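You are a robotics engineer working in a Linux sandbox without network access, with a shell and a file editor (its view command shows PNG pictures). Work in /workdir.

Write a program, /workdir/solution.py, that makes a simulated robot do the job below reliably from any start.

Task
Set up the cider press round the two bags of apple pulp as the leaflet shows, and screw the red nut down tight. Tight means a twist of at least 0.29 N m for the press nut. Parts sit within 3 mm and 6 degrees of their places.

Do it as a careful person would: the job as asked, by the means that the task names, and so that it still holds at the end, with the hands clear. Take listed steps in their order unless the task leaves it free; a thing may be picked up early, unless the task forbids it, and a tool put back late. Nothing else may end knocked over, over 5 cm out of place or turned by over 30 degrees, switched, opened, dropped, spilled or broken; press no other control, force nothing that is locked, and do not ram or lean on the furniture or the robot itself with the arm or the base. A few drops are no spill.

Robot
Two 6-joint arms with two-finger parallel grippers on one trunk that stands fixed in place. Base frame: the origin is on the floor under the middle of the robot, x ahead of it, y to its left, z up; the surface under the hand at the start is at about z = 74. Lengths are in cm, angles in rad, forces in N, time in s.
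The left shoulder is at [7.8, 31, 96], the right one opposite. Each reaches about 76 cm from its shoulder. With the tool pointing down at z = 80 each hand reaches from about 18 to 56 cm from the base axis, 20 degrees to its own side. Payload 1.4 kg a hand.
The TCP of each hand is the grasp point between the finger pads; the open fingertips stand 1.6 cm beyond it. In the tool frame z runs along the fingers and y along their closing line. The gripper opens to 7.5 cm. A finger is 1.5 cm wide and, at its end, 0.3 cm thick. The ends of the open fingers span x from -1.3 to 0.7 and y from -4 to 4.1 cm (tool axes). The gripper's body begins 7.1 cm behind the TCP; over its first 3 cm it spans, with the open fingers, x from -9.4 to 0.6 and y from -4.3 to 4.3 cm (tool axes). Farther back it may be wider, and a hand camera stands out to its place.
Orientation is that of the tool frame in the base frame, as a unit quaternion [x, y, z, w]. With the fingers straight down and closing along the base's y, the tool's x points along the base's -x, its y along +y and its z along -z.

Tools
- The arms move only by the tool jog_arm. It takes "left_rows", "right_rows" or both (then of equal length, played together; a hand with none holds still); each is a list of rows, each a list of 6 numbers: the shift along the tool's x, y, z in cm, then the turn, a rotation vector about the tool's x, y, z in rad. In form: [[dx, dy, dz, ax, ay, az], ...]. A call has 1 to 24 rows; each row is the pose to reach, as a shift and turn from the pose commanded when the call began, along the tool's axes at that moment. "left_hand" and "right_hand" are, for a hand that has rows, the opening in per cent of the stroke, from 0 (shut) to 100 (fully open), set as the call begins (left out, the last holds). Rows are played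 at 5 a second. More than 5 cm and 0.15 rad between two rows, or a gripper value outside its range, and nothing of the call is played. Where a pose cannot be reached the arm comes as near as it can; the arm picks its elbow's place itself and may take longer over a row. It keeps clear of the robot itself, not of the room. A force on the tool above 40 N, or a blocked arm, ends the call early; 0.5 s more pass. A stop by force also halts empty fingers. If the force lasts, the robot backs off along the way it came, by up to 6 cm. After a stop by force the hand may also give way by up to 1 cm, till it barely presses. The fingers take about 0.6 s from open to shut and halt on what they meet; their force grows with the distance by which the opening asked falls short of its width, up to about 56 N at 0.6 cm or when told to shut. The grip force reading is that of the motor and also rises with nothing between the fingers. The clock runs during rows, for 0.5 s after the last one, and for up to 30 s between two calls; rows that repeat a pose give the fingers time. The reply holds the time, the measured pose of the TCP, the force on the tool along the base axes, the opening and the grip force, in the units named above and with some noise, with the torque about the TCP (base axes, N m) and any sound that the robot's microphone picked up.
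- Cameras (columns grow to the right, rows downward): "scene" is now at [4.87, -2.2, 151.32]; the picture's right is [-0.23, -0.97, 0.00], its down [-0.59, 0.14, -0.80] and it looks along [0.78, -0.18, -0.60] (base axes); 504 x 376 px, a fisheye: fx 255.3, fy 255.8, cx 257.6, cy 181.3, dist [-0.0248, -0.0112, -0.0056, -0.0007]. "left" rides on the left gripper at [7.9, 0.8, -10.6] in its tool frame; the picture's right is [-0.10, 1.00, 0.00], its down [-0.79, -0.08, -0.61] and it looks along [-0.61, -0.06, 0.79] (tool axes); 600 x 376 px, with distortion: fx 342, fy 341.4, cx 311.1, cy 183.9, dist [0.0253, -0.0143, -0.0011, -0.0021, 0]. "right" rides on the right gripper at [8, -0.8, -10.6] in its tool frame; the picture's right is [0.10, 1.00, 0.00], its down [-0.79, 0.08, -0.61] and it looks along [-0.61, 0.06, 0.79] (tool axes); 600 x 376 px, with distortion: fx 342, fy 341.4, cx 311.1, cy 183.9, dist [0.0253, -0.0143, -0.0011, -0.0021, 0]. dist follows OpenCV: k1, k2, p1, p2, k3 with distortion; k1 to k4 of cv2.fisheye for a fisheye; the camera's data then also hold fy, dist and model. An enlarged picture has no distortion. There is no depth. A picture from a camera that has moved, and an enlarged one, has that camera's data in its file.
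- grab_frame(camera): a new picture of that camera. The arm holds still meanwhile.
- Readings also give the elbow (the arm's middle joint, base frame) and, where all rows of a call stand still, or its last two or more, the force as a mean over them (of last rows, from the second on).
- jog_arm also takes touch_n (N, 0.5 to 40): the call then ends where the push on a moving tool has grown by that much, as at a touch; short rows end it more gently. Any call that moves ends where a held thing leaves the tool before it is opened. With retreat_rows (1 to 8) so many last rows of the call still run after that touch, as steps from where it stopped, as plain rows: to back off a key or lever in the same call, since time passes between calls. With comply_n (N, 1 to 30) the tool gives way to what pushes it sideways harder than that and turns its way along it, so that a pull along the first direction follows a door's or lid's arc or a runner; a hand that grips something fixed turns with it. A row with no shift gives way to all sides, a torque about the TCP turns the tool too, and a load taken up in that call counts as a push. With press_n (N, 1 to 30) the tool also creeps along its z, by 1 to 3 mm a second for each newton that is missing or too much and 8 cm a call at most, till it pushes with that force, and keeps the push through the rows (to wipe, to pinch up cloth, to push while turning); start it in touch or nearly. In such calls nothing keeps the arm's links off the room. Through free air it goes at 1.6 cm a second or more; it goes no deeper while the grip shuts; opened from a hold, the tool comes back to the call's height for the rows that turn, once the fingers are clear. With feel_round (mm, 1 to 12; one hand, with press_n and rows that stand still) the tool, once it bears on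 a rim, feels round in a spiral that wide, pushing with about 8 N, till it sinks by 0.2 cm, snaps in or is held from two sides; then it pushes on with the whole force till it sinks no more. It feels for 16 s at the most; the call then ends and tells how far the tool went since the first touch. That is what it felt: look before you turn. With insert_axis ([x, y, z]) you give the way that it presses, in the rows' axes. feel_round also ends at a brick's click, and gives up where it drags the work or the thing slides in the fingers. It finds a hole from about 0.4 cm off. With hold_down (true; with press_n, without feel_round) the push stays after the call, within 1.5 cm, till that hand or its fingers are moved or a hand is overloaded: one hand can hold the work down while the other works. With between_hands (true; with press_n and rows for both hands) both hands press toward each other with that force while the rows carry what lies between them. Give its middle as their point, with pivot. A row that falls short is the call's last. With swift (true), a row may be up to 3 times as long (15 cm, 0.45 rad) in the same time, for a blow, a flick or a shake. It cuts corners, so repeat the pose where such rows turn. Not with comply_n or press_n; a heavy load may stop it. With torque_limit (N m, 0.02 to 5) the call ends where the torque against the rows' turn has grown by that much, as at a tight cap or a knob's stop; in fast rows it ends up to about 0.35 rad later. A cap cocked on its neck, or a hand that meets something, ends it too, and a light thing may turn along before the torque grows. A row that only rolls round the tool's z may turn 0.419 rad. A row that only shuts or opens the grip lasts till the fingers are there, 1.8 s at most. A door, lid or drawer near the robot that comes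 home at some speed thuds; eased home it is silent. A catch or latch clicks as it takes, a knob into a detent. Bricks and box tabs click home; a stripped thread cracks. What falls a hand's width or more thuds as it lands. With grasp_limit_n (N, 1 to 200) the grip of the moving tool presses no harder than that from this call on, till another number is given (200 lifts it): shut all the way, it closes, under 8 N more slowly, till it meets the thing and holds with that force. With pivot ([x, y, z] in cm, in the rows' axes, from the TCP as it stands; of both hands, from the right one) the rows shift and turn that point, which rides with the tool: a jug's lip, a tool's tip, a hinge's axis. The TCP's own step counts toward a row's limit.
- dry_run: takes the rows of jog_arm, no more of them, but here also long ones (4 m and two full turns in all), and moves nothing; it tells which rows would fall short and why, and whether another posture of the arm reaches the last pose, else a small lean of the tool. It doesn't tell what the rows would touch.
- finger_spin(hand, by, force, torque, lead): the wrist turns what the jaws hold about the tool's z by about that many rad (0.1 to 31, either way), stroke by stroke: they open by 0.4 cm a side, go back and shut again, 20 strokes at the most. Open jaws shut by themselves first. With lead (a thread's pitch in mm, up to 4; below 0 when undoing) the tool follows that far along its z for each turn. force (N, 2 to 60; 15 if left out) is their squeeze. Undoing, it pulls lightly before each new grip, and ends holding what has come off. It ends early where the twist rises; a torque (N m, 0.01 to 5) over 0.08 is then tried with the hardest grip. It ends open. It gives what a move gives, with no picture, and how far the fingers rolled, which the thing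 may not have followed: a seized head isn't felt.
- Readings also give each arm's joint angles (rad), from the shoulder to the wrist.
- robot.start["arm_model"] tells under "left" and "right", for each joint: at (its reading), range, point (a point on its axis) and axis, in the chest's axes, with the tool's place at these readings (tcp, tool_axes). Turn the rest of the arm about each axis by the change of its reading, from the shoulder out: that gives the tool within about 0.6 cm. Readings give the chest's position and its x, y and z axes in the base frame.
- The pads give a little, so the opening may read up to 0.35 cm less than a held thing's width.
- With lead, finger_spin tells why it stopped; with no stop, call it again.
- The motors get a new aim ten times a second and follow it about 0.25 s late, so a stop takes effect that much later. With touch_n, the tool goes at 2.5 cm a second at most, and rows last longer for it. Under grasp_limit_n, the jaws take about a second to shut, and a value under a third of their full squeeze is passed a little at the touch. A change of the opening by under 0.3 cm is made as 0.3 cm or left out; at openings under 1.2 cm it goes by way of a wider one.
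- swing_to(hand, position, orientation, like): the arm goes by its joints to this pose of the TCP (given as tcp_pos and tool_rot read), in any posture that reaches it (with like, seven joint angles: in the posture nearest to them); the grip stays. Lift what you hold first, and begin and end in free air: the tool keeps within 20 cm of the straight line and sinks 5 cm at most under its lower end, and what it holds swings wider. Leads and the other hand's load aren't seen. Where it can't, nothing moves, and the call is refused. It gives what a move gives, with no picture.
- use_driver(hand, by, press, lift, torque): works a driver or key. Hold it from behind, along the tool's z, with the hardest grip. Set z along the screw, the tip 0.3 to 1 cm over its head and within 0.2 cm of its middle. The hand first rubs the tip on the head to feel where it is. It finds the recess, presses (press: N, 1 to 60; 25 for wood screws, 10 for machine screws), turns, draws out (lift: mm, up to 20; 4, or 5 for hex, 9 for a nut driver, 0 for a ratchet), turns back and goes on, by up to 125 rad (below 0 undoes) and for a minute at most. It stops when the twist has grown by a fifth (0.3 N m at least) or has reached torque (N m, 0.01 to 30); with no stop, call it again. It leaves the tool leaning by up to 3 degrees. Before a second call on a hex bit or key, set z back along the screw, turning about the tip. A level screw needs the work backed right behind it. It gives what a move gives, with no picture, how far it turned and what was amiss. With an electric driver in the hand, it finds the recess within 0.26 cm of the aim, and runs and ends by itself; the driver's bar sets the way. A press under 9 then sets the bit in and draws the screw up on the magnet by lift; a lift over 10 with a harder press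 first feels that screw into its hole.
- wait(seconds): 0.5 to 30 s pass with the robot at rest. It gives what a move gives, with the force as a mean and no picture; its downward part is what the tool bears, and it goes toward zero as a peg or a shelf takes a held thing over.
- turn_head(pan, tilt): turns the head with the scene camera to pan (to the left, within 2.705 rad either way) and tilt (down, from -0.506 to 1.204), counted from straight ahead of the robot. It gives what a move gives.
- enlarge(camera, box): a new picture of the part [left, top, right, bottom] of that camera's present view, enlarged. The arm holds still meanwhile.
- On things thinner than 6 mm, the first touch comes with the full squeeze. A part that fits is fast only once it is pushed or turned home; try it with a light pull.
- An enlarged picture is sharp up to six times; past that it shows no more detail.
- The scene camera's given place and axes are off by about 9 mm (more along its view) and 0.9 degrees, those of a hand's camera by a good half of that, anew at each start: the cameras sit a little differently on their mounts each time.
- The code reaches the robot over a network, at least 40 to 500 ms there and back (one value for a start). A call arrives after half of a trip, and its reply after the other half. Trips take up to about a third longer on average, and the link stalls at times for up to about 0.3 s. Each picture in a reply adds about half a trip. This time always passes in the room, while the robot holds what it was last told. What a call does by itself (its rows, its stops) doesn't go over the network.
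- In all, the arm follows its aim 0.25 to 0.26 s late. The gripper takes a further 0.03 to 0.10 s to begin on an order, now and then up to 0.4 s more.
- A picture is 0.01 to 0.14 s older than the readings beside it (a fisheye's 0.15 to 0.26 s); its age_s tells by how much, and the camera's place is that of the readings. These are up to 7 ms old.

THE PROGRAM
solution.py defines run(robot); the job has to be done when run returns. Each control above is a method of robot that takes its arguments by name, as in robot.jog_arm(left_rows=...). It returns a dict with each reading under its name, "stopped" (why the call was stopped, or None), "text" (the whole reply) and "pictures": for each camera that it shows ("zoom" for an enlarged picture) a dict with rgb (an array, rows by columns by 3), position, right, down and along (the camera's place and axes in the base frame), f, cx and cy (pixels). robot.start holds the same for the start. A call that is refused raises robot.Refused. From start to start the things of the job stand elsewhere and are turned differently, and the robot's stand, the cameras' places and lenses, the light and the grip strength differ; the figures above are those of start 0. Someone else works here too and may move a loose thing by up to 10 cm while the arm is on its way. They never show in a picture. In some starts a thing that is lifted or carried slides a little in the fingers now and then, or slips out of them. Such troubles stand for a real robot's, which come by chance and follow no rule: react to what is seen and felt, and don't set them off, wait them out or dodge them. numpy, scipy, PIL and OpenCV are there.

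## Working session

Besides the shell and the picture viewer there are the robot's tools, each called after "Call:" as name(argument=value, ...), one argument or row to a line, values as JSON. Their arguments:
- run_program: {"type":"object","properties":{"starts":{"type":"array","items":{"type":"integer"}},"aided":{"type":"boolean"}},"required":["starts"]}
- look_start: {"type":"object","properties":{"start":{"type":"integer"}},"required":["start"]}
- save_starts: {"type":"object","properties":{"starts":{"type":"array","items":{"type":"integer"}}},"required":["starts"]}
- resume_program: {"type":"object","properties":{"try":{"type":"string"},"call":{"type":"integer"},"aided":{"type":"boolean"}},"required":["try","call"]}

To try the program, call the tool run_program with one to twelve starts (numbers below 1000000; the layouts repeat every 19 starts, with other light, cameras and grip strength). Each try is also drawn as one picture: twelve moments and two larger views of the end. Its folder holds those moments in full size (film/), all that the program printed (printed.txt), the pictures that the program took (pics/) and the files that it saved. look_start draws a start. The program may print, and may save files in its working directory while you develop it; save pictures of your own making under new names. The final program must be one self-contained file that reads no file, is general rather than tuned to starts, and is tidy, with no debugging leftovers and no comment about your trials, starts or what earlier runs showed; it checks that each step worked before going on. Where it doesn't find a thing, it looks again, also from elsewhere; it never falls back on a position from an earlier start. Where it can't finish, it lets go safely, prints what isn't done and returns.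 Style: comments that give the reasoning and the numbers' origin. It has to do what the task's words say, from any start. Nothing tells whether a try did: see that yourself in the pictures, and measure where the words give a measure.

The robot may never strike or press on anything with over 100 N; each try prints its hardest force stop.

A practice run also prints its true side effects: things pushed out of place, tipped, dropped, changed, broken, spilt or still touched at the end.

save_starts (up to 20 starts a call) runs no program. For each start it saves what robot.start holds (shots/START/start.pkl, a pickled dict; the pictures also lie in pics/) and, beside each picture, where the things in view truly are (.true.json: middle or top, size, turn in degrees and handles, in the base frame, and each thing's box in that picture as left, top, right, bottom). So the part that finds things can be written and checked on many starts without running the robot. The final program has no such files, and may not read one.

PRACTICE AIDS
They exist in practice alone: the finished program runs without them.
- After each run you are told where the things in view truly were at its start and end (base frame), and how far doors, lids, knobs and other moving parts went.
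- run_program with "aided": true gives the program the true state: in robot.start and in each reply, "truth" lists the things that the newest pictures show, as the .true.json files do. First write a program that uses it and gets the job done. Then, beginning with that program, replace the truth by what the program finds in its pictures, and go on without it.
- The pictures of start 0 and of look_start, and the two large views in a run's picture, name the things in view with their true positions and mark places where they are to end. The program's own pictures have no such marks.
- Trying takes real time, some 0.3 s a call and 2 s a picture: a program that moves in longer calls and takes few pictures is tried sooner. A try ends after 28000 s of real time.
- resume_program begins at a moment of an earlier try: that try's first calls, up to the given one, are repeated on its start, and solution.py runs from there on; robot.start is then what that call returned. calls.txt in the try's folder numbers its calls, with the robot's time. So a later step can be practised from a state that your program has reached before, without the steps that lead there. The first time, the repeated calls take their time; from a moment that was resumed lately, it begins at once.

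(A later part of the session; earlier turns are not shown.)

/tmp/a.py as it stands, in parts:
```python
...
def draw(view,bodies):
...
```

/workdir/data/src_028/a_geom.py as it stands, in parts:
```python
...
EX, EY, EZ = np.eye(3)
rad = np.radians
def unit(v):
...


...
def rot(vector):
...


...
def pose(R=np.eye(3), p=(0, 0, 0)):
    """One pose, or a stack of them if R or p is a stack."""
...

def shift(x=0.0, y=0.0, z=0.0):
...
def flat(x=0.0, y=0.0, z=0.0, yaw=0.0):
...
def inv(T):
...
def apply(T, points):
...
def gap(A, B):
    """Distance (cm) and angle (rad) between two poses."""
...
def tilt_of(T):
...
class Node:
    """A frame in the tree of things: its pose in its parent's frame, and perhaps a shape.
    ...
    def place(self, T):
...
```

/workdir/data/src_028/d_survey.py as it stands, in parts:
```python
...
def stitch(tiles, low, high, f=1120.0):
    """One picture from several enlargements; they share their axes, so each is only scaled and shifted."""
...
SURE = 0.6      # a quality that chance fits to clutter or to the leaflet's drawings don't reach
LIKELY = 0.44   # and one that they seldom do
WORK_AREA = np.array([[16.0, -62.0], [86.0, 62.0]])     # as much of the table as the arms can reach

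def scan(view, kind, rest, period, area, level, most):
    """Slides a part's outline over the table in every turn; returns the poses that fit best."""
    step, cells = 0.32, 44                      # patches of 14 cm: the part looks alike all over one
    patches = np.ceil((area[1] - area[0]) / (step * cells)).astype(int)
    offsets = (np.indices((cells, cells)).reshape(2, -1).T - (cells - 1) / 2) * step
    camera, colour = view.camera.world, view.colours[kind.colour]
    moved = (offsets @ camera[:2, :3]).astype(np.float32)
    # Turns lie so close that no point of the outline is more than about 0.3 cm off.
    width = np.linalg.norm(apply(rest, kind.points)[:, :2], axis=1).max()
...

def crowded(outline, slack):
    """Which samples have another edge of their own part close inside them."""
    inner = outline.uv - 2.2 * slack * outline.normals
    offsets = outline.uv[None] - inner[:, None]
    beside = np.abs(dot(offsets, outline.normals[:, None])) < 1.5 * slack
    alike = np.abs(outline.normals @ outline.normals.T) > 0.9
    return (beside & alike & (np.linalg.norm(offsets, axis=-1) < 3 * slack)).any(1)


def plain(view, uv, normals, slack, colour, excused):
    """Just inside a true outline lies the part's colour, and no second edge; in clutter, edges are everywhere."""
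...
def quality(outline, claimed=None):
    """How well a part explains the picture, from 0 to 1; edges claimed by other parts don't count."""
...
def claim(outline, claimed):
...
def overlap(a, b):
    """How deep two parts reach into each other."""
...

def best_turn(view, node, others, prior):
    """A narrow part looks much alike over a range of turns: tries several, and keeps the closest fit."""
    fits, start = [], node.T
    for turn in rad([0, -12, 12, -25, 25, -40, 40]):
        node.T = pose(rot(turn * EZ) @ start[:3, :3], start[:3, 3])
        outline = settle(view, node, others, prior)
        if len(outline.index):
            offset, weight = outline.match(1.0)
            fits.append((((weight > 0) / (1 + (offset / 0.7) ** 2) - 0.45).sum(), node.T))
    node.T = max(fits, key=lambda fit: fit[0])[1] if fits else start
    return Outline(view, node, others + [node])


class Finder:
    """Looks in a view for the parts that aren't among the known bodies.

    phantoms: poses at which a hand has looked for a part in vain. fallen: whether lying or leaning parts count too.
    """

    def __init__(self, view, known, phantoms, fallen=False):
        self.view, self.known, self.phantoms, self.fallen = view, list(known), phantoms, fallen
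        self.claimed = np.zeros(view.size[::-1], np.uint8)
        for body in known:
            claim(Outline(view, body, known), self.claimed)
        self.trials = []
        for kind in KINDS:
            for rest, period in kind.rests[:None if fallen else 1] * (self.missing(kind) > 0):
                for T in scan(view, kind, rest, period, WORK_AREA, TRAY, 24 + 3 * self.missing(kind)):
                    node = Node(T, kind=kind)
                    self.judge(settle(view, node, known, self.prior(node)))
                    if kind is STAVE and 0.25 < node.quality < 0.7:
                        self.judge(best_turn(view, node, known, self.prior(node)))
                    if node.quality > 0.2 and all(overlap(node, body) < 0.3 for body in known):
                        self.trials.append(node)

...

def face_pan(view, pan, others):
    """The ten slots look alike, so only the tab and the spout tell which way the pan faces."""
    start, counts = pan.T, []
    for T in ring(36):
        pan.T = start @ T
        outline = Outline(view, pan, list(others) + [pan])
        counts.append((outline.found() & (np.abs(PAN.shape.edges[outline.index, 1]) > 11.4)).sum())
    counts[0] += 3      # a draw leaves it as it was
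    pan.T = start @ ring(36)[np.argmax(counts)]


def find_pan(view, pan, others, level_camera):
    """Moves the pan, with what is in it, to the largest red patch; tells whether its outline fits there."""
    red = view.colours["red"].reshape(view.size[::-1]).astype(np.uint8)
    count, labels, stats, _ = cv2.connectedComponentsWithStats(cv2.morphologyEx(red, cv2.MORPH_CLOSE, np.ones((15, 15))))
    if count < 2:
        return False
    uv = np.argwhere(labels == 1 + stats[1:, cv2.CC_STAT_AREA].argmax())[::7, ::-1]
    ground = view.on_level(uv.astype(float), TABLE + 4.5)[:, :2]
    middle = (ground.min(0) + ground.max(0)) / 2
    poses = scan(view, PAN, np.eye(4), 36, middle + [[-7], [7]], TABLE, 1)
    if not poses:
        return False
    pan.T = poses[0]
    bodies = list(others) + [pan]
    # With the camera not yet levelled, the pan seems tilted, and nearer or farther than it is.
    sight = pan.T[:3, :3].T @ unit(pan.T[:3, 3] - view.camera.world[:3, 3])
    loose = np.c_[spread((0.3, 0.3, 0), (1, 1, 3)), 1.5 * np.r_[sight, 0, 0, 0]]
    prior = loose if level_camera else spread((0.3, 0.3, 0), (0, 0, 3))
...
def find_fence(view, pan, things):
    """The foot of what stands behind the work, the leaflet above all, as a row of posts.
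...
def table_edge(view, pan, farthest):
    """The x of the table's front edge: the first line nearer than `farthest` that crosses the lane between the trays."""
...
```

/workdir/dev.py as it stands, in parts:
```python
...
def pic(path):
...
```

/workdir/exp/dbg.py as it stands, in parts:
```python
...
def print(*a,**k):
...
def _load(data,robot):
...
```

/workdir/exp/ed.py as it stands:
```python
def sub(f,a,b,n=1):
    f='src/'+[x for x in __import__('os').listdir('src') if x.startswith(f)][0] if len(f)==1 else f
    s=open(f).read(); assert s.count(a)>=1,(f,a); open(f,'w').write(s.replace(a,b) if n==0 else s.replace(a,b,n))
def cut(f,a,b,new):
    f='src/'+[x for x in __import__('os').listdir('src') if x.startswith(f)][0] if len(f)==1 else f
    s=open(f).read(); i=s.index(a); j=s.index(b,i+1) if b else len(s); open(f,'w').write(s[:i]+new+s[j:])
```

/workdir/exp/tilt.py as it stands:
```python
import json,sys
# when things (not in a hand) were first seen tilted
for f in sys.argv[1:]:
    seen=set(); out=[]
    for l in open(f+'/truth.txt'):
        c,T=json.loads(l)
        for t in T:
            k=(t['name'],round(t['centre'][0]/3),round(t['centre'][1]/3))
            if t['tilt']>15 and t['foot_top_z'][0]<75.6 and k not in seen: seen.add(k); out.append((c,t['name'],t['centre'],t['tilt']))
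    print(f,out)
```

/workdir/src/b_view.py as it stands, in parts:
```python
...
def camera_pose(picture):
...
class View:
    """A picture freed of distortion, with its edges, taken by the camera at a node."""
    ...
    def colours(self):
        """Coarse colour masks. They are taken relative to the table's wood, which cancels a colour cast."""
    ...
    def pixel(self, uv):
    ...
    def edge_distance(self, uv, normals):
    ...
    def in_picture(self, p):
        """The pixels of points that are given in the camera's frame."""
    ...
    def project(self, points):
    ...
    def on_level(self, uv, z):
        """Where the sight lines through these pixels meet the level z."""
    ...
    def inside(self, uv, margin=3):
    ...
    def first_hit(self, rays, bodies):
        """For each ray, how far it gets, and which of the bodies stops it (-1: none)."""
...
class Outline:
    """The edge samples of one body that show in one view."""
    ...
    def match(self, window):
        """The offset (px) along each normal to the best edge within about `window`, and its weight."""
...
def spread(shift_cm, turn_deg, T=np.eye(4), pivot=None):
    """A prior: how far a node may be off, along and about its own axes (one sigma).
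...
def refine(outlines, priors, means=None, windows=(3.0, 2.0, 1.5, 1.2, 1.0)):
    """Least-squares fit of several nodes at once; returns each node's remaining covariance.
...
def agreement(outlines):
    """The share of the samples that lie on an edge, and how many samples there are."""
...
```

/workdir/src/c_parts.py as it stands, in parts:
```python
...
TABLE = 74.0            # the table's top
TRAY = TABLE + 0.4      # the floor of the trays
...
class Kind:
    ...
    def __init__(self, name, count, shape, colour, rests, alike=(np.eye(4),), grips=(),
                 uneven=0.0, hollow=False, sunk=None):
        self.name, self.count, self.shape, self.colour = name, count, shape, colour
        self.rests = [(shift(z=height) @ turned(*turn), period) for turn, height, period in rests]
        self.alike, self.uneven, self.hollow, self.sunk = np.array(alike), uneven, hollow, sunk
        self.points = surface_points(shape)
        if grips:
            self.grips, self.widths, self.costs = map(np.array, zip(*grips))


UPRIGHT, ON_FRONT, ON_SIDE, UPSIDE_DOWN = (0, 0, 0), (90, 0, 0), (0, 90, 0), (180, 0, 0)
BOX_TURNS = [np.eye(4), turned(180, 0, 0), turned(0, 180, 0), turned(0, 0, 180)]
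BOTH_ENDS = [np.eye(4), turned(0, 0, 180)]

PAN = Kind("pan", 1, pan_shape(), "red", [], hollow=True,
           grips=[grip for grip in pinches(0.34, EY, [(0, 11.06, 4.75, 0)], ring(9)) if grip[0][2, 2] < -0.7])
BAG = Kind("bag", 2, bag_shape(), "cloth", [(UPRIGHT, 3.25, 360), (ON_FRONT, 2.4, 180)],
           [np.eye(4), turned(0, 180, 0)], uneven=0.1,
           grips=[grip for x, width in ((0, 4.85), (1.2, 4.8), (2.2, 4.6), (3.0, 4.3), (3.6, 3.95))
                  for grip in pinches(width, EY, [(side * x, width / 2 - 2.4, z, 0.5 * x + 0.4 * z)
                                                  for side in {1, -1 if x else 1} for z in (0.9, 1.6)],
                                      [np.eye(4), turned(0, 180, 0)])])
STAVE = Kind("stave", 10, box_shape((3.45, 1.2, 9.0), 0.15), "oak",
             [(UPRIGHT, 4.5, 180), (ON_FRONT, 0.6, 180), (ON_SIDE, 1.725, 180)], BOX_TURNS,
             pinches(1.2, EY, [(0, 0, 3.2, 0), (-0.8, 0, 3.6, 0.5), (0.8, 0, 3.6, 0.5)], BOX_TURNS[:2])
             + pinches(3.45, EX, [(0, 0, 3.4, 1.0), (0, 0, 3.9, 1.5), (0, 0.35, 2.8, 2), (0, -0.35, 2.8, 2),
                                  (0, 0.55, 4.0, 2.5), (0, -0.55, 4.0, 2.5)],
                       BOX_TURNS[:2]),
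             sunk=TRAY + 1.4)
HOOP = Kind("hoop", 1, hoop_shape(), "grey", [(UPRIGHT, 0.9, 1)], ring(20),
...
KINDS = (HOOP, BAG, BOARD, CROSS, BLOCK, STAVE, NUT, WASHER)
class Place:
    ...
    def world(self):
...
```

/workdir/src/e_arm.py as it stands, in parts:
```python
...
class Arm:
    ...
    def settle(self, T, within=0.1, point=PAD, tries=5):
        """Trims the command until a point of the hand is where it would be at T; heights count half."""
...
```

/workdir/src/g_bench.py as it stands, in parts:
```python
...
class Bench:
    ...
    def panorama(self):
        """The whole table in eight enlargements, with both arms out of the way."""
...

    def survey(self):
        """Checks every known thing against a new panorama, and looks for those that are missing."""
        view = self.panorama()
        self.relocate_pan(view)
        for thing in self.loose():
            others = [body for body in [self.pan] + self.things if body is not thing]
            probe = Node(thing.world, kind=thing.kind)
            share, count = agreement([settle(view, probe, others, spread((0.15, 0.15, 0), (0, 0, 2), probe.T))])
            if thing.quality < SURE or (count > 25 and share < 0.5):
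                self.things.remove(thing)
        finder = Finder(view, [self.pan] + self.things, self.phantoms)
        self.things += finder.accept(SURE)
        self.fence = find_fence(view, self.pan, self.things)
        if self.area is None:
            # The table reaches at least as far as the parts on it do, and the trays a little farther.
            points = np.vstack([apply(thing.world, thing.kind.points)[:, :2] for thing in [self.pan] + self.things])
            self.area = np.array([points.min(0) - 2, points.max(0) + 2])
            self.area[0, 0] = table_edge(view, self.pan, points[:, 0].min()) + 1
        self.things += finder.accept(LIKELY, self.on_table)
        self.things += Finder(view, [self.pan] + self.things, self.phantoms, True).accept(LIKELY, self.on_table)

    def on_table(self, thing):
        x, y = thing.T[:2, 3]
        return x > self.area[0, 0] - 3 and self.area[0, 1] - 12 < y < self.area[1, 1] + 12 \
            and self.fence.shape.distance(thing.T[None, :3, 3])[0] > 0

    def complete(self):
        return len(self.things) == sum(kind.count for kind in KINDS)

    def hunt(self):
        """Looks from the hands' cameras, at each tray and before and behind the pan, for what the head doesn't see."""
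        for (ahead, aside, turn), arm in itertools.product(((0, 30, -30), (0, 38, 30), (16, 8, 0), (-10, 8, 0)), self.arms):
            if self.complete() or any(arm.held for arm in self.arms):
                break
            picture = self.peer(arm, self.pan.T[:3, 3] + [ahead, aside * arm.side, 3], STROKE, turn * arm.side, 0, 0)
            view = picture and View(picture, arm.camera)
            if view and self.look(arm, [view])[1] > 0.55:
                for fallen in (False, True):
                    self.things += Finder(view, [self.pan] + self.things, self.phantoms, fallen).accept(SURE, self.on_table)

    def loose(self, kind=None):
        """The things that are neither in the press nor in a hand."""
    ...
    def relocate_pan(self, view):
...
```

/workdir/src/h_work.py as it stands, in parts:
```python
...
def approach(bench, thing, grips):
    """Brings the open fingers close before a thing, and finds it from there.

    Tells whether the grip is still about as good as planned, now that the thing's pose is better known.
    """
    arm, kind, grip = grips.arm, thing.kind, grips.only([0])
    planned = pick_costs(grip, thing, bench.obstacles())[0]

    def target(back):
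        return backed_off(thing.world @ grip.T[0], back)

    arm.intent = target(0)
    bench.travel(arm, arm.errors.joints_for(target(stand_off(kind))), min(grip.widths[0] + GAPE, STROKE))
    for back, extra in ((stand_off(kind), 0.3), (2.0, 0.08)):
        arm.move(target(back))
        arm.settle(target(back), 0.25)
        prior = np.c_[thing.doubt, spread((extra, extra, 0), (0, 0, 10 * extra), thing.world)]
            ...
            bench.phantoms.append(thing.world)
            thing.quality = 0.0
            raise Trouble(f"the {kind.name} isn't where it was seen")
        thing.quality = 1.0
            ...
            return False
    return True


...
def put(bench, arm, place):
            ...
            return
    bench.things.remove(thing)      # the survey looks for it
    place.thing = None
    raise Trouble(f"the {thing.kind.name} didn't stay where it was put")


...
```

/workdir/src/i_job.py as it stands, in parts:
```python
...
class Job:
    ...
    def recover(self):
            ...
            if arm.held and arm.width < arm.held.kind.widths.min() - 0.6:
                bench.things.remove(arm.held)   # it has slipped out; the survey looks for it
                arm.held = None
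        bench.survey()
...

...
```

```bash
cd /workdir; export OMP_NUM_THREADS=1 OPENBLAS_NUM_THREADS=1; cat exp/panos.py; cat dev.py; grep -h "^Trouble\|^Giving" runs/028*/log.txt | sort | uniq -c | sort -rn
```

```text
import glob,os,sys
for f in sorted(glob.glob('src/*.py'))+['dev.py']: exec(open(f).read())
def collect():
    for n in RUNS:
        if not os.path.exists(f'data/pano/{n}.pkl'): pickle.dump(pano(n)[0],open(f'data/pano/{n}.pkl','wb'))
    for d in sorted(glob.glob('runs/0[1-9]*')):
        n=int(d.split('start')[-1])
        if int(d[5:8])>=17 and not os.path.exists(f'data/pano/{n}.pkl') and len(glob.glob(d+'/pics/*_zoom.png'))>=8:
            pickle.dump(run_pano(d),open(f'data/pano/{n}.pkl','wb'))
def bench_for(n):
    import types
    P=pickle.load(open(f'data/pano/{n}.pkl','rb')); b=Bench(types.SimpleNamespace(start=pickle.load(open(f'shots/{n%19}/start.pkl','rb'))))
    v=View(P,Node(camera_pose(P))); b.eye=v.camera; b.view=v; b.panorama=lambda:v; return b
ALL=lambda:sorted((int(os.path.basename(f)[:-4]) for f in glob.glob('data/pano/[0-9]*.pkl')),key=lambda n:(n%19,n))
if __name__=='__main__':
    k,m=int(sys.argv[1]),int(sys.argv[2])
    if m==0: collect(); print(ALL()); sys.exit()
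    for n in ([int(a) for a in sys.argv[3:]] or ALL())[k::m]:
        b=bench_for(n); t=time.process_time(); b.survey(); B=[b.pan]+b.things
        pickle.dump((b.eye.T,b.pan.T,[(KINDS.index(x.kind),x.T,x.quality) for x in b.things]),open(f'data/pano/r{n}.pkl','wb'))
        cv2.imwrite(f'data/pano/o{n}.jpg',draw(b.view,[Outline(b.view,x,B) for x in B],1)[...,::-1])
        for kd in KINDS: kd.count+=1
        G=[]
        for fallen in (False,True):
            F=Finder(b.view,B,[],fallen); pickle.dump([(KINDS.index(x.kind),x.T,x.quality) for x in F.trials],open(f'data/pano/g{n}_{fallen:d}.pkl','wb')); G+=[(round(float(x.quality),2),x.kind.name[:3],*x.T[:2,3].round().astype(int).tolist(),'L'*fallen+'F'*int(b.fence.shape.distance(x.T[None,:3,3])[0]<=0)) for x in sorted(F.trials,key=lambda x:-x.quality)[:3] if x.quality>.42]
        for kd in KINDS: kd.count-=1
        print(n%19,n,len(b.things),'GHOSTS',G,'%.0fs'%(time.process_time()-t),'minq %.2f'%min(x.quality for x in b.things),[(x.kind.name,*x.T[:2,3].round().astype(int).tolist(),round(float(x.quality),2),'LYING'*int(x.T[2,2]<.9)) for x in b.things if x.quality<SURE or x.T[2,2]<.9],flush=True)
import pickle, time, glob, sys, json
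from PIL import Image
PIXEL_MIDDLE=0.0
def load(f):
    L=pickle.load(open(f,'rb'))
    for e in L:
        if 'pic' in e and e['pic']['rgb'].ndim<3: e['pic']['rgb']=cv2.imdecode(e['pic']['rgb'],1)
    return L
def draw(view,outlines,s=2,crop=None):
    im=cv2.resize(view.rgb,None,fx=s,fy=s,interpolation=cv2.INTER_CUBIC)
    for o in outlines:
        if o.view is not view or not len(o.index): continue
        for uv,n,f in zip(o.uv,o.normals,o.found()):
            p=(uv+0.5)*s-0.5; t=np.array([n[1],-n[0]])*1.2
            cv2.line(im,tuple(np.int32((p-t)*16)),tuple(np.int32((p+t)*16)),(0,255,0) if f else (0,0,255),1,cv2.LINE_AA,4)
    return im
def tile(ims,cols,out='pics/m.png'):
    w=max(i.shape[1] for i in ims);h=max(i.shape[0] for i in ims); rows=(len(ims)+cols-1)//cols
    W=np.zeros((h*rows,w*cols,3),np.uint8)
    for k,i in enumerate(ims): W[(k//cols)*h:(k//cols)*h+i.shape[0],(k%cols)*w:(k%cols)*w+i.shape[1]]=i
    Image.fromarray(W).save(out)
def truth(n):
    seen={}
    for c in ('scene','left','right'):
        for t in json.load(open(f'shots/{n%19}/pics/000_{c}.true.json'))['things']: seen[(t['name'],tuple(t['centre']))]=t
    return list(seen.values())
np.set_printoptions(precision=3,suppress=True,linewidth=170)
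RUNS={n:f'runs/009_start{n}/log.pkl' for n in (19,22,23,26,27,28,29,31,33,34,36)}; RUNS.update({n:f'runs/014_start{n}/log.pkl' for n in (32,35,37)})
def pano(n):
    L=load(RUNS[n]); return stitch([e['pic'] for e in L[1:9]],(-0.81,-0.41),(0.81,0.43)),L
def true_nodes(n):
    K={'press pan':(PAN,shift(0,-0.2,-9.8)),'oak stave':(STAVE,shift()),'pulp bag':(BAG,shift()),'half board':(BOARD,shift(z=-0.95)),'press block':(BLOCK,shift()),'basket hoop':(HOOP,shift())}
    return [Node(flat(*t['centre'],rad(t['yaw']))@K[t['name']][1],None,K[t['name']][0].shape,K[t['name']][0]) for t in truth(n) if t['tilt']<1]
def meas(r,h): return pose(Rotation.from_quat(r[h+'_tool_rot']).as_matrix(),r[h+'_tcp_pos'])
def pic(path):
    p=json.load(open(path[:-4]+'.json')); p['rgb']=np.array(Image.open(path).convert('RGB')); return p
def run_pano(folder,k=0):
    fs=sorted(glob.glob(folder+'/pics/*_zoom.png'),key=lambda f:int(f.split('/')[-1].split('_')[0]))[8*k:8*k+8]
    return stitch([pic(f) for f in fs],(-0.81,-0.41),(0.81,0.43))
      5 Trouble: no hand can bring a stave to its place
      4 Trouble: a block is missing
      3 Trouble: the stave doesn't go down into its place
      3 Trouble: the right arm can't reach there
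      2 Trouble: the things round the hand aren't where they were seen
      2 Trouble: the stave isn't where it was seen
      2 Trouble: the left arm can't reach there
      2 Trouble: the block isn't where it was seen
      2 Trouble: the bag isn't where it was seen
      1 Trouble: the right arm was stopped: stopped in row 7 (right hand): the held thing left the tool; the commanded pose is now the measured one
      1 Trouble: the right arm was stopped: stopped in row 6 (right hand): the held thing left the tool; the commanded pose is now the measured one
      1 Trouble: the left arm was stopped: stopped in row 6 (left hand): the held thing left the tool; the commanded pose is now the measured one
      1 Trouble: the fingers didn't close on the bag
      1 Trouble: the drilled block isn't where it was seen
      1 Trouble: no hand can bring a block to its place
      1 Trouble: a stave is missing
      1 Giving up: no hand can bring a stave to its place
      1 Giving up: a block is missing
```

```bash
cd /workdir; export OMP_NUM_THREADS=1 OPENBLAS_NUM_THREADS=1; cat > /tmp/e3.py <<'E'
exec(open('exp/ed.py').read())
sub('c','''            self.grips, self.widths, self.costs = map(np.array, zip(*grips))
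''','''            self.grips, self.widths, self.costs = map(np.array, zip(*grips))

    def all_round(self, rests, least_step=7.2):
        """The rests in all turns about the upright, so close that no point is more than about 0.3 cm off."""
        poses = []
        for rest, period in rests:
            width = np.linalg.norm(apply(rest, self.points)[:, :2], axis=1).max()
            poses += [flat(yaw=yaw) @ rest for yaw in np.arange(0, rad(period), max(0.6 / width, rad(least_step)))]
        return poses

    @functools.cached_property
    def leanings(self):
        """The ways it can lean on something, some 14 degrees apart; the golden angle spreads them evenly."""
        heights, turns = np.linspace(0.98, -0.1, 300), 2.39996 * np.arange(300)
        ups, rests = [rest[2, :3] for rest, _ in self.rests], []
        for up in np.c_[np.sqrt(1 - heights[:, None] ** 2) * np.c_[np.cos(turns), np.sin(turns)], heights]:
            if (self.alike[:, :3, :3] @ up @ np.transpose(ups)).max() < np.cos(rad(12)):
                ups.append(up)
                R = rot(unit(np.cross(up, EZ)) * np.arccos(up[2]))
                rests.append((pose(R, -(self.points @ up).min() * EZ), 360))
        return rests
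''')
cut('d','def scan(','def crowded','''def scan(view, kind, attitudes, area, level, most, play=0.22):
    """Slides a part's outline over a level in each attitude; returns the poses that fit best, to within `play` cm."""
    step, cells = 0.32, 44                      # patches of 14 cm: the part looks alike all over one
    patches = np.ceil((area[1] - area[0]) / (step * cells)).astype(int)
    offsets = (np.indices((cells, cells)).reshape(2, -1).T - (cells - 1) / 2) * step
    camera, colour = view.camera.world, view.colours[kind.colour]
    moved = (offsets @ camera[:2, :3]).astype(np.float32)
    node, peaks = Node(np.eye(4), kind=kind), []
    for i, j in np.ndindex(*patches):
        middle = area[0] + (np.array([i, j]) * cells + (cells - 1) / 2) * step
        best, best_attitude = np.zeros(cells * cells), np.zeros(cells * cells, int)
        for k, attitude in enumerate(attitudes):
            node.T = shift(*middle, level) @ attitude
            centres = view.in_picture(apply(inv(camera), node.T[None, :3, 3]).astype(np.float32) + moved)
            alive = np.flatnonzero(view.inside(centres) & (colour[view.pixel(centres)] | kind.hollow))
            if not len(alive):
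                continue
            outline = Outline(view, node, [node], clip=False)
            order = np.random.default_rng(0).permutation(len(outline.index))[:80]
            points = apply(inv(camera), outline.points[order]).astype(np.float32)
            slack = np.float32(play * view.f[0] / max(points[:, 2].mean(), 5))
            score, excused = np.zeros(cells * cells), crowded(outline, slack)[order]
            for first, last in ((0, 7), (7, 20), (20, 80)):     # most places are given up early
                normals = outline.normals[order[first:last]].astype(np.float32)
                uv = view.in_picture(points[first:last] + moved[alive, None])
                near = 1 / (1 + (view.edge_distance(uv, normals) / slack) ** 2)
                if first:
                    near *= plain(view, uv, normals, slack, colour, excused[first:last])
                score[alive] += near.sum(1) / len(order)
                alive = alive[score[alive] * len(order) > 0.27 * last]
            best_attitude[score > best] = k
            best = np.maximum(best, score)
        highest = cv2.dilate(best.reshape(cells, cells), np.ones((5, 5))).ravel()
        peaks += [(best[cell], shift(*middle + offsets[cell], level) @ attitudes[best_attitude[cell]])
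                  for cell in np.flatnonzero((best == highest) & (best > 0.25))]
    return [T for _, T in sorted(peaks, key=lambda peak: -peak[0])[:most]]


''')
sub('d','scan(view, PAN, np.eye(4), 36, middle','scan(view, PAN, PAN.all_round([(np.eye(4), 36)]), middle')
cut('d','class Finder:','def face_pan','''def level_under(view, node, others):
    """Whether a part stands on a tray or on the table, by the colour of the ground round its foot."""
    points, eye = apply(node.T, node.kind.points), view.camera.world[:3, 3]
    foot = points[points[:, 2] < points[:, 2].min() + 0.4]
    ground = foot + 0.7 * unit((foot - node.T[:3, 3]) * [1, 1, 0])
    ground = ground[view.first_hit(ground - eye, others + [node])[0] > 0.995]
    wood = view.colours["wood"][view.pixel(view.project(ground))]
    return TABLE if wood.sum() > 0.6 * len(wood) + 1 else TRAY


def land(view, node, level, supports=()):
    """Slides a part along its line of sight, to the nearest pose in which the level or one of the supports bears it."""
    sight = unit(node.T[:3, 3] - view.camera.world[:3, 3])
    points = apply(node.T, node.kind.points)
    slides = (points[:, 2].min() - level) / max(-sight[2], 0.2) - np.arange(0, 22 if supports else 0.1, 0.2)
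    points = (points + slides[:, None, None] * sight).reshape(-1, 3)
    free = np.ones(len(slides), bool)
    for body in supports:
        if np.linalg.norm(np.cross(body.world[:3, 3] - node.T[:3, 3], sight)) < body.shape.reach + node.shape.reach:
            free &= body.shape.distance(apply(inv(body.world), points), 0.1).reshape(len(slides), -1).min(1) > -0.2
    slide = min(slides[free & ~np.r_[False, free[:-1]]], key=abs, default=0.0)
    node.T = shift(*slide * sight) @ node.T


class Finder:
    """Looks in a view for the parts that aren't among the known bodies, of which the pan is the first.

    phantoms: poses at which a hand has looked for a part in vain.
    fallen: whether lying and leaning parts count too, and those that have come to lie on the press.
    """

    def __init__(self, view, known, phantoms, area, fallen=False):
        self.view, self.known, self.phantoms, self.fallen = view, list(known), phantoms, fallen
        self.claimed = np.zeros(view.size[::-1], np.uint8)
        for body in known:
            claim(Outline(view, body, known), self.claimed)
        self.trials = []
        for kind in filter(self.missing, KINDS):
            most = 24 + 3 * self.missing(kind)
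            groups = [(kind.all_round([rest]), 0.22) for rest in kind.rests[:None if fallen else 1]]
            for attitudes, play in groups + [(kind.all_round(kind.leanings, 12), 0.3) for _ in range(fallen)]:
                guesses = scan(view, kind, attitudes, area, TRAY, most, play)
                if fallen:
                    guesses += scan(view, kind, attitudes, known[0].T[:2, 3] + [[-14], [14]], TABLE + 9, 8, play)
                for T in guesses:
                    self.try_out(Node(T, kind=kind))

    def try_out(self, node):
        view, known = self.view, self.known
        for _ in range(1 + self.fallen):
            if self.fallen:
                land(view, node, level_under(view, node, known), known)
            self.judge(settle(view, node, known, self.prior(node)))
        if node.kind is STAVE and 0.25 < node.quality < 0.7 and abs(node.T[2, 2]) > 0.98:
            self.judge(best_turn(view, node, known, self.prior(node)))
        if node.quality > 0.2 and all(overlap(node, body) < 0.3 + 0.3 * self.fallen for body in known):
            self.trials.append(node)

    def missing(self, kind):
        return kind.count - sum(body.kind is kind for body in self.known)

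    def judge(self, outline):
        node = outline.body
        node.quality = quality(outline, self.claimed)
        for T in self.phantoms:
            distance, angle = gap(node.T @ node.kind.alike, T)
            node.quality *= 0.8 if distance[0] < 1.5 and angle.min() < rad(10) else 1

    def prior(self, node):
        lean = 7 if self.fallen else 0
        return spread((0.3, 0.3, 0), (lean, lean, 6), node.T)

    def accept(self, least, plausible=lambda node: True):
        """Takes the trials that are good enough, the best first."""
        view, found = self.view, []
        trials = list(filter(plausible, self.trials))
        while trials and max(node.quality for node in trials) > least:
            best = max(trials, key=lambda node: node.quality)
            found.append(best)
            self.known.append(best)
            claim(Outline(view, best, self.known), self.claimed)
            trials = [node for node in trials if self.missing(node.kind) and overlap(node, best) < 0.3]
            for node in trials:     # those near it are judged anew, as it may hide some of them
                if gap(node.T, best.T)[0] < 12:
                    outline = Outline(view, node, self.known + [node])
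                    refine([outline], {node: self.prior(node)}, windows=(1.5, 1.0))
                    self.judge(outline)
        self.trials = trials
        for node in found:
            others = [body for body in self.known if body is not node]
            land(view, node, level_under(view, node, others), others * self.fallen)
            if node.kind is STAVE and not self.fallen:
                best_turn(view, node, others, self.prior(node))
            # One view tells the distance only by what the part stands on; a fallen one may lie on a rim or a holder.
            sight = node.T[:3, :3].T @ unit(node.T[:3, 3] - view.camera.world[:3, 3])
            lean, depth = (5, 0.8) if self.fallen else (0.3, 0.2)
            node.doubt = np.c_[spread((0.15, 0.15, 0.05), (lean, lean, 4), node.T), depth * np.r_[sight, 0, 0, 0]]
        return found


''')
cut('g','    def survey(self):','    def complete','''    def survey(self):
        """Checks the loose and the doubtful things against a new panorama, and looks for those that are missing."""
        view = self.panorama()
        self.relocate_pan(view)
        for thing in self.loose() + [thing for thing in self.things if thing.parent is self.pan and not thing.quality]:
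            others = [body for body in [self.pan] + self.things if body is not thing]
            probe = Node(thing.world, kind=thing.kind)
            prior = spread(0.3, 5) if thing.parent else spread((0.15, 0.15, 0), (0, 0, 2), probe.T)
            share, count = agreement([settle(view, probe, others, prior)])
            if thing.parent and share > 0.6:
                thing.place(probe.T)
                thing.quality, thing.doubt = 1.0, prior
            elif thing.quality < SURE or (count > 25 and share < 0.5):
                self.forget(thing)
        finder = Finder(view, [self.pan] + self.things, self.phantoms, WORK_AREA)
        self.things += finder.accept(SURE)
        self.fence = find_fence(view, self.pan, self.things)
        if self.area is None:
            # The table reaches at least as far as the parts on it do, and the trays a little farther.
            points = np.vstack([apply(thing.world, thing.kind.points)[:, :2] for thing in [self.pan] + self.things])
            self.area = np.array([points.min(0) - 2, points.max(0) + 2])
            self.area[0, 0] = table_edge(view, self.pan, points[:, 0].min()) + 1
        if not self.phantoms:       # while nothing has misled the hands, a part that half shows will be standing
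            self.things += finder.accept(LIKELY, self.on_table)
        self.find(view, True, LIKELY)

    def find(self, view, fallen, least):
        area = self.area + [[-3, -12], [8, 12]]     # a part may have been moved, or have toppled
        self.things += Finder(view, [self.pan] + self.things, self.phantoms, area, fallen).accept(least, self.on_table)

    def forget(self, thing):
        self.things.remove(thing)
        thing.parent = None

    def on_table(self, thing):
        x, y = thing.T[:2, 3]
        return x > self.area[0, 0] - 3 and self.area[0, 1] - 12 < y < self.area[1, 1] + 12 \\
            and self.fence.shape.distance(thing.T[None, :3, 3])[0] > 0

''')
sub('g','''                    self.things += Finder(view, [self.pan] + self.things, self.phantoms, fallen).accept(SURE, self.on_table)''',
'''                    self.find(view, fallen, SURE)''')
sub('h','''    bench.things.remove(thing)      # the survey looks for it
    place.thing = None
''','''    thing.quality = 0.0
''')
sub('i','''                bench.things.remove(arm.held)   # it has slipped out; the survey looks for it
''','''                bench.phantoms.append(arm.held.world)
                bench.forget(arm.held)      # it has slipped out; the survey looks for it
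''')
E
python3 /tmp/e3.py; cat > exp/fall.py <<'E'
exec(open('exp/st.py').read())
import re
np.set_printoptions(precision=2,suppress=True,linewidth=190)
def pano_at(folder,call):
    calls=[(int(l.split()[0]),l.split()[3]) for l in open(folder+'/calls.txt') if l[0].isdigit() and l.split()[3] in ('grab_frame','enlarge')]
    fs=sorted((f for f in glob.glob(folder+'/pics/*.png') if '/000_' not in f),key=lambda f:int(os.path.basename(f).split('_')[0]))
    for k in range(len(calls)-7):
        if calls[k][0]>=call and all(c[1]=='enlarge' for c in calls[k:k+8]) and calls[k+7][0]==calls[k][0]+7:
            return stitch([pic(f) for f in fs[k:k+8]],(-0.81,-0.41),(0.81,0.43))
if __name__=='__main__':
  for path in sys.argv[1:]:
    job=_load(open(path,'rb').read(),None); b=job.bench; folder=os.path.dirname(path); call=int(path[-8:-4])
    P=pano_at(folder,call); b.eye=b.eye or Node(camera_pose(P)); b.view=View(P,b.eye); b.panorama=lambda:b.view
    for a in b.arms:
        if a.held and a.width<a.held.kind.widths.min()-0.6: b.phantoms.append(a.held.world); b.forget(a.held); a.held=None
    old=list(b.things); t=time.process_time()
    _F=Finder
    class Finder(_F):
        def accept(s,least,pl=lambda n:True):
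            T=sorted(filter(pl,s.trials),key=lambda n:-n.quality)[:5]
            if len(old): print('  trials',s.fallen,[(n.kind.name,n.T[:3,3].round(1),round(np.degrees(tilt_of(n.T))),round(n.quality,2)) for n in T])
            return _F.accept(s,least,pl)
    b.survey(); Finder=_F
    print(path,len(b.things),'%.0fs'%(time.process_time()-t),[(n.kind.name,n.T[:3,3],round(np.degrees(tilt_of(n.T))),round(n.quality,2)) for n in b.things if n not in old and (old or n.quality<.6 or n.T[2,2]<.99)],flush=True)
    B=[b.pan]+b.things; cv2.imwrite('/tmp/f%s_%d.jpg'%(folder.split('start')[1],call),draw(b.view,[Outline(b.view,x,B) for x in B],1)[...,::-1])
E
grep -h -A1 "^Trouble" runs/028_start6/log.txt runs/028_start72/log.txt runs/028_start62/log.txt runs/028_start60/log.txt | grep -v "^--" | cut -c1-70 | paste - - ; python3 exp/tilt.py runs/028_start{6,72,62,60}
```

```text
Trouble: the left arm was stopped: stopped in row 6 (left hand): the h	== recover 48
Trouble: the right arm was stopped: stopped in row 7 (right hand): the	== recover 1033
Trouble: the block isn't where it was seen	== recover 1082
Trouble: the block isn't where it was seen	== recover 1124
Trouble: no hand can bring a block to its place	== recover 1166
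Trouble: the right arm was stopped: stopped in row 6 (right hand): the	== recover 1348
Trouble: the left arm can't reach there	== recover 1681
Trouble: a stave is missing	== recover 690
Trouble: the stave isn't where it was seen	== recover 704
Trouble: the right arm can't reach there	== recover 1059
Trouble: a block is missing	== recover 1068
Trouble: a block is missing	== recover 1076
Trouble: a block is missing	== recover 1084
Trouble: a block is missing	Giving up: a block is missing
Trouble: the stave isn't where it was seen	== recover 467
Trouble: the drilled block isn't where it was seen	== recover 1126
Trouble: the things round the hand aren't where they were seen	== recover 327
Trouble: the things round the hand aren't where they were seen	== recover 342
Trouble: the stave doesn't go down into its place	== recover 631
Trouble: the stave doesn't go down into its place	== recover 787
Trouble: the stave doesn't go down into its place	== recover 961
runs/028_start6 [(1033, 'press block', [29.6, -18.6, 77.3], 21)]
runs/028_start72 [(1, 'oak stave', [33.0, 35.5, 75.9], 74)]
runs/028_start62 [(70, 'oak stave', [46.8, 33.8, 77.4], 46), (137, 'oak stave', [46.7, 34.8, 76.2], 75), (586, 'oak stave', [46.1, 35.9, 75.8], 75)]
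runs/028_start60 [(801, 'oak stave', [46.5, 17.3, 77.3], 84)]
```

```bash
cd /workdir; export OMP_NUM_THREADS=1 OPENBLAS_NUM_THREADS=1; (python3 exp/fall.py runs/028_start6/state1033.bin runs/028_start72/state0690.bin runs/028_start72/state0000.bin > /tmp/o1 2>&1 &) ; python3 exp/fall.py runs/028_start62/state0467.bin runs/028_start60/state0787.bin runs/028_start72/state1059.bin; sleep 20; cat /tmp/o1
```

```text
  trials False [('stave', array([ 80.2, -32.7,  78.9]), 0, np.float64(0.25)), ('stave', array([ 81.3, -33.1,  78.9]), 0, np.float64(0.24))]
  trials True [('stave', array([ 81.4, -15.7,  78. ]), 54, np.float64(0.55)), ('stave', array([47.9, 35.8, 75.4]), 98, np.float64(0.47)), ('stave', array([48.1, 36.6, 75.3]), 99, np.float64(0.45)), ('stave', array([ 83.2, -14.4,  74.9]), 87, np.float64(0.29)), ('stave', array([74.4, 31. , 78. ]), 50, np.float64(0.29))]
runs/028_start62/state0467.bin 20 200s [('stave', array([ 81.42, -15.67,  77.93]), 54, np.float64(0.55))]
  trials False []
  trials False []
  trials True []
runs/028_start60/state0787.bin 20 1s []
  trials False []
  trials True []
runs/028_start72/state1059.bin 20 1s []
  trials False [('block', array([ 82.5, -32.2,  75.9]), 0, np.float64(0.24)), ('block', array([62.8,  3.6, 75.9]), 0, np.float64(0.22)), ('block', array([ 68.8, -30.4,  75.9]), 0, np.float64(0.2))]
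  trials True [('block', array([ 29.3, -18.8,  77.3]), 21, np.float64(0.91)), ('block', array([ 29.3, -18.7,  77.2]), 12, np.float64(0.68)), ('block', array([ 29.1, -18.5,  77.7]), 74, np.float64(0.58)), ('block', array([21.7, 23.8, 78.6]), 79, np.float64(0.35)), ('block', array([58. , 25.5, 76.4]), 39, np.float64(0.32))]
runs/028_start6/state1033.bin 20 172s [('block', array([ 29.28, -18.85,  77.29]), 21, np.float64(0.91))]
```

```bash
cd /workdir; sleep 120; cat /tmp/o1 | tail -8; python3 mont.py /tmp/m.png 1 0.7 /tmp/f62_467.jpg /tmp/f72_690.jpg
```

```text
  trials False [('block', array([ 82.5, -32.2,  75.9]), 0, np.float64(0.24)), ('block', array([62.8,  3.6, 75.9]), 0, np.float64(0.22)), ('block', array([ 68.8, -30.4,  75.9]), 0, np.float64(0.2))]
  trials True [('block', array([ 29.3, -18.8,  77.3]), 21, np.float64(0.91)), ('block', array([ 29.3, -18.7,  77.2]), 12, np.float64(0.68)), ('block', array([ 29.1, -18.5,  77.7]), 74, np.float64(0.58)), ('block', array([21.7, 23.8, 78.6]), 79, np.float64(0.35)), ('block', array([58. , 25.5, 76.4]), 39, np.float64(0.32))]
runs/028_start6/state1033.bin 20 172s [('block', array([ 29.28, -18.85,  77.29]), 21, np.float64(0.91))]
  trials False [('stave', array([49.7,  4.7, 78.9]), 0, np.float64(0.22))]
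  trials False [('stave', array([49.7,  4.7, 78.9]), 0, np.float64(0.22))]
  trials True [('stave', array([33.7, 36.4, 75.4]), 106, np.float64(0.86)), ('stave', array([54.2, 11.6, 76.2]), 90, np.float64(0.28)), ('stave', array([34.1, 37.3, 75.1]), 94, np.float64(0.27)), ('stave', array([60.3, -9.2, 77.8]), 61, np.float64(0.27)), ('stave', array([49.5,  5. , 78.9]), 5, np.float64(0.26))]
runs/028_start72/state0690.bin 20 174s [('stave', array([33.52, 36.18, 75.86]), 106, np.float64(0.86))]
```

View /tmp/m.png

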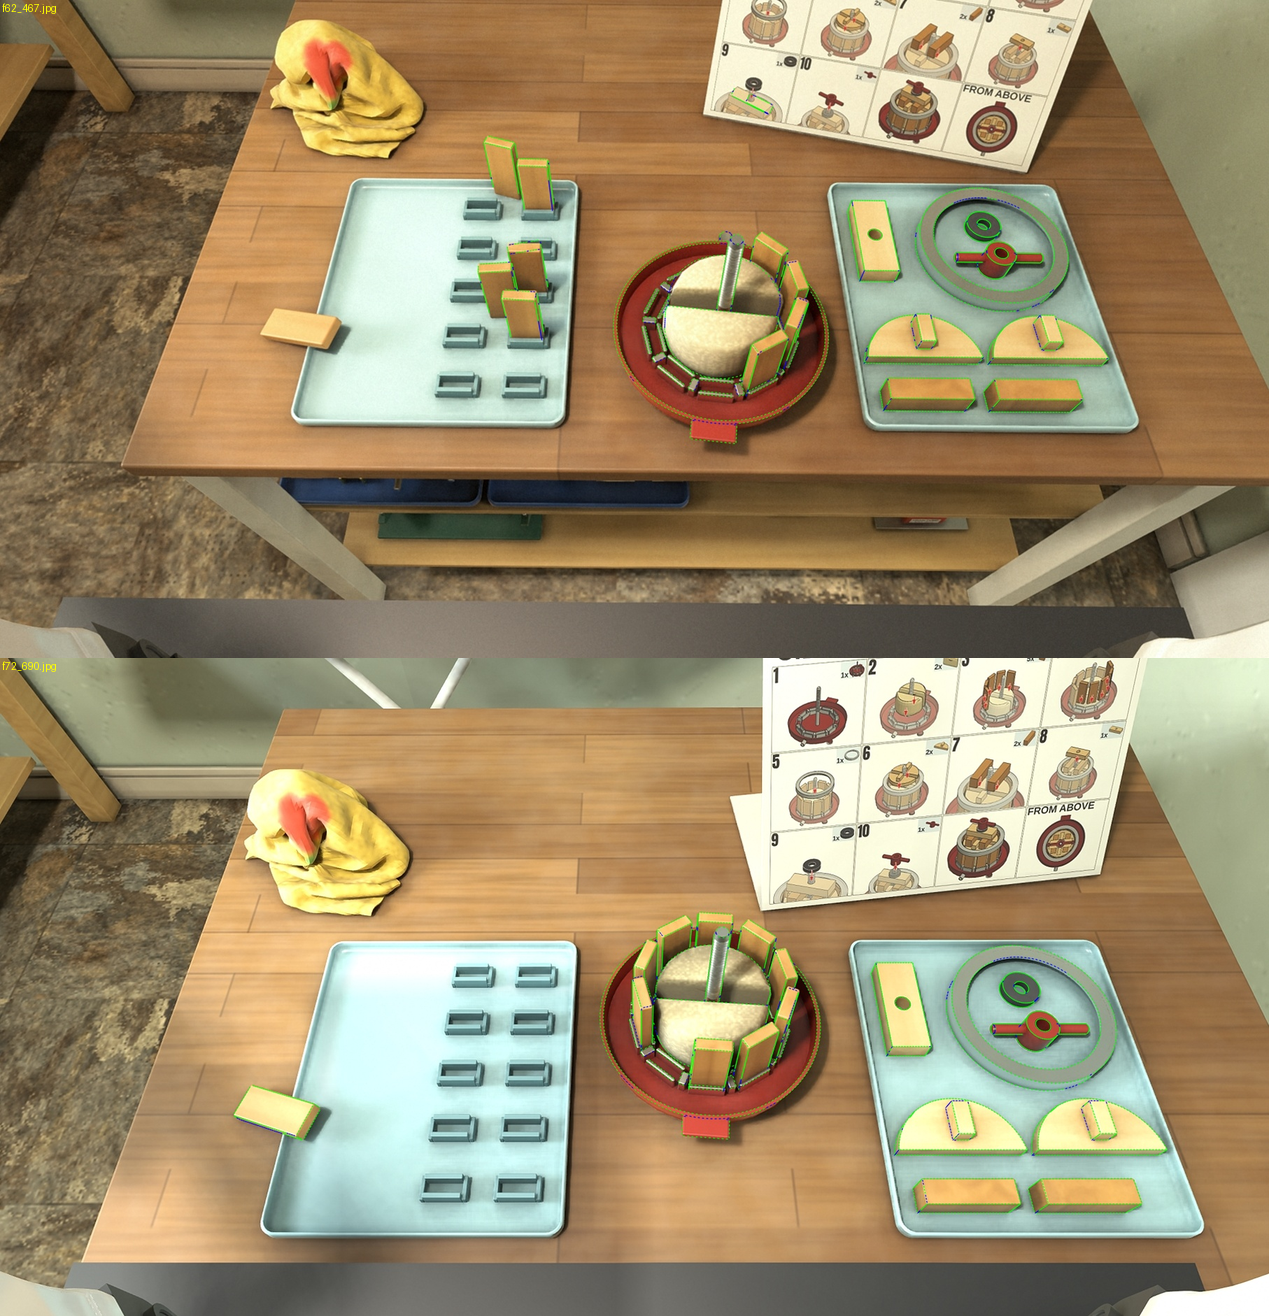

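```bash
cd /workdir; export OMP_NUM_THREADS=1 OPENBLAS_NUM_THREADS=1; pkill -f fall.py; cat > /tmp/e4.py <<'E'
exec(open('exp/ed.py').read())
sub('d','''    step, cells = 0.32, 44                      # patches of 14 cm: the part looks alike all over one''',
'''    step, cells = 1.45 * play, 44               # in patches, over each of which the same edges of the part show''')
sub('d','''known[0].T[:2, 3] + [[-14], [14]], TABLE + 9''','''known[0].T[:2, 3] + [[-9.5], [9.5]], TABLE + 9''')
cut('d','def best_turn(','def level_under','''def best_turn(view, node, others, prior, turns):
    """A narrow part looks much alike over a range of turns: tries these (degrees), and keeps the closest fit."""
    fits, start = [], node.T
    for turn in rad(turns):
        node.T = pose(rot(turn) @ start[:3, :3], start[:3, 3])
        outline = settle(view, node, others, prior)
        if len(outline.index):
            offset, weight = outline.match(1.0)
            fits.append((((weight > 0) / (1 + (offset / 0.7) ** 2) - 0.45).sum(), node.T))
    node.T = max(fits, key=lambda fit: fit[0])[1] if fits else start
    return Outline(view, node, others + [node])


''')
sub('d','''        self.trials = []
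        for kind in filter''','''        self.turns = 13 * (np.indices((3, 3, 3)).reshape(3, -1).T - 1) if fallen \\
            else np.outer([0, -12, 12, -25, 25, -40, 40], EZ)
        self.trials = []
        for kind in filter''')
cut('d','''        for _ in range(1 + self.fallen):
            if self.fallen:''','''        if node.quality > 0.2 and all''','''        if self.fallen:
            land(view, node, level_under(view, node, known), known)
        self.judge(settle(view, node, known, self.prior(node)))
        if (self.fallen or node.kind is STAVE) and 0.25 < node.quality < 0.7:
            self.judge(best_turn(view, node, known, self.prior(node), self.turns))
        if self.fallen:
            land(view, node, level_under(view, node, known), known)
''')
sub('d','''overlap(node, body) < 0.3 + 0.3 * self.fallen for''','''overlap(node, body) < 0.3 for''')
sub('d','''            land(view, node, level_under(view, node, others), others * self.fallen)
            if node.kind is STAVE and not self.fallen:
                best_turn(view, node, others, self.prior(node))
''','''            if self.fallen or node.kind is STAVE:
                best_turn(view, node, others, self.prior(node), self.turns)
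            land(view, node, level_under(view, node, others), others * self.fallen)
''')
cut('g','    def on_table(','    def complete','''    def on_table(self, thing):
        """Whether a thing is near the others, and not a drawing on the leaflet."""
        x, y = thing.T[:2, 3]
        behind = self.view.on_level(self.view.project(thing.T[None, :3, 3]), TABLE + 1)
        return x > self.area[0, 0] - 3 and self.area[0, 1] - 12 < y < self.area[1, 1] + 12 \\
            and self.fence.shape.distance(behind)[0] > 0

''')
E
python3 /tmp/e4.py; sed -i 's/n.T\[:3,3\].round(1),round(np.degrees(tilt_of(n.T))),round(n.quality,2))/*n.T[:3,3].round(1).tolist(),round(np.degrees(tilt_of(n.T))),round(float(n.quality),2))/; s/\[:5\]/[:3]/' exp/fall.py;  (python3 exp/fall.py runs/028_start6/state1033.bin runs/028_start72/state0690.bin runs/028_start72/state0000.bin > /tmp/o1 2>&1 &) ; python3 exp/fall.py runs/028_start62/state0467.bin runs/028_start62/state0123.bin runs/028_start6/state1348.bin; sleep 100; cat /tmp/o1
```

```text
  trials False [('stave', 80.3, -32.7, 78.9, 0, 0.25), ('stave', 22.9, 32.6, 78.9, 0, 0.23), ('stave', 81.3, -33.1, 78.9, 0, 0.23)]
  trials True [('stave', 47.7, 35.9, 75.8, 105, 0.88), ('stave', 47.7, 35.9, 75.9, 74, 0.88), ('stave', 47.8, 36.0, 75.8, 105, 0.8)]
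runs/028_start62/state0467.bin 20 141s [('stave', array([47.7 , 35.91, 75.88]), 106, np.float64(0.88))]
  trials False [('stave', 80.3, -32.7, 78.9, 0, 0.24), ('stave', 81.1, -32.9, 78.9, 0, 0.24)]
  trials False []
  trials True [('stave', 81.6, -15.5, 77.9, 55, 0.43), ('stave', 83.1, -14.3, 75.0, 86, 0.32), ('stave', 84.3, 43.4, 75.1, 90, 0.25)]
runs/028_start62/state0123.bin 19 171s []
  trials False [('drilled block', 48.6, -14.5, 75.5, 0, 0.89), ('drilled block', 48.6, -14.5, 75.5, 0, 0.88), ('drilled block', 72.1, -21.6, 75.5, 0, 0.22)]
  trials True []
runs/028_start6/state1348.bin 20 10s [('drilled block', array([ 48.58, -14.54,  75.48]), 0, np.float64(0.89))]
  trials False [('block', 82.6, -32.2, 75.9, 0, 0.27), ('block', 69.9, -30.8, 75.9, 0, 0.25), ('block', 73.9, 6.8, 75.9, 0, 0.2)]
  trials True [('block', 29.3, -18.8, 77.3, 21, 0.91), ('block', 29.3, -18.8, 77.3, 21, 0.88), ('block', 29.2, -18.6, 77.7, 72, 0.45)]
runs/028_start6/state1033.bin 20 123s [('block', array([ 29.25, -18.81,  77.36]), 22, np.float64(0.91))]
  trials False [('stave', 49.8, 4.8, 78.9, 0, 0.22)]
  trials False [('stave', 49.8, 4.8, 78.9, 0, 0.22)]
  trials True [('stave', 33.5, 36.1, 76.0, 73, 0.72), ('stave', 33.5, 36.2, 75.8, 105, 0.69), ('stave', 33.5, 36.2, 75.8, 106, 0.68)]
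runs/028_start72/state0690.bin 20 157s [('stave', array([33.51, 36.14, 75.93]), 74, np.float64(0.72))]
```

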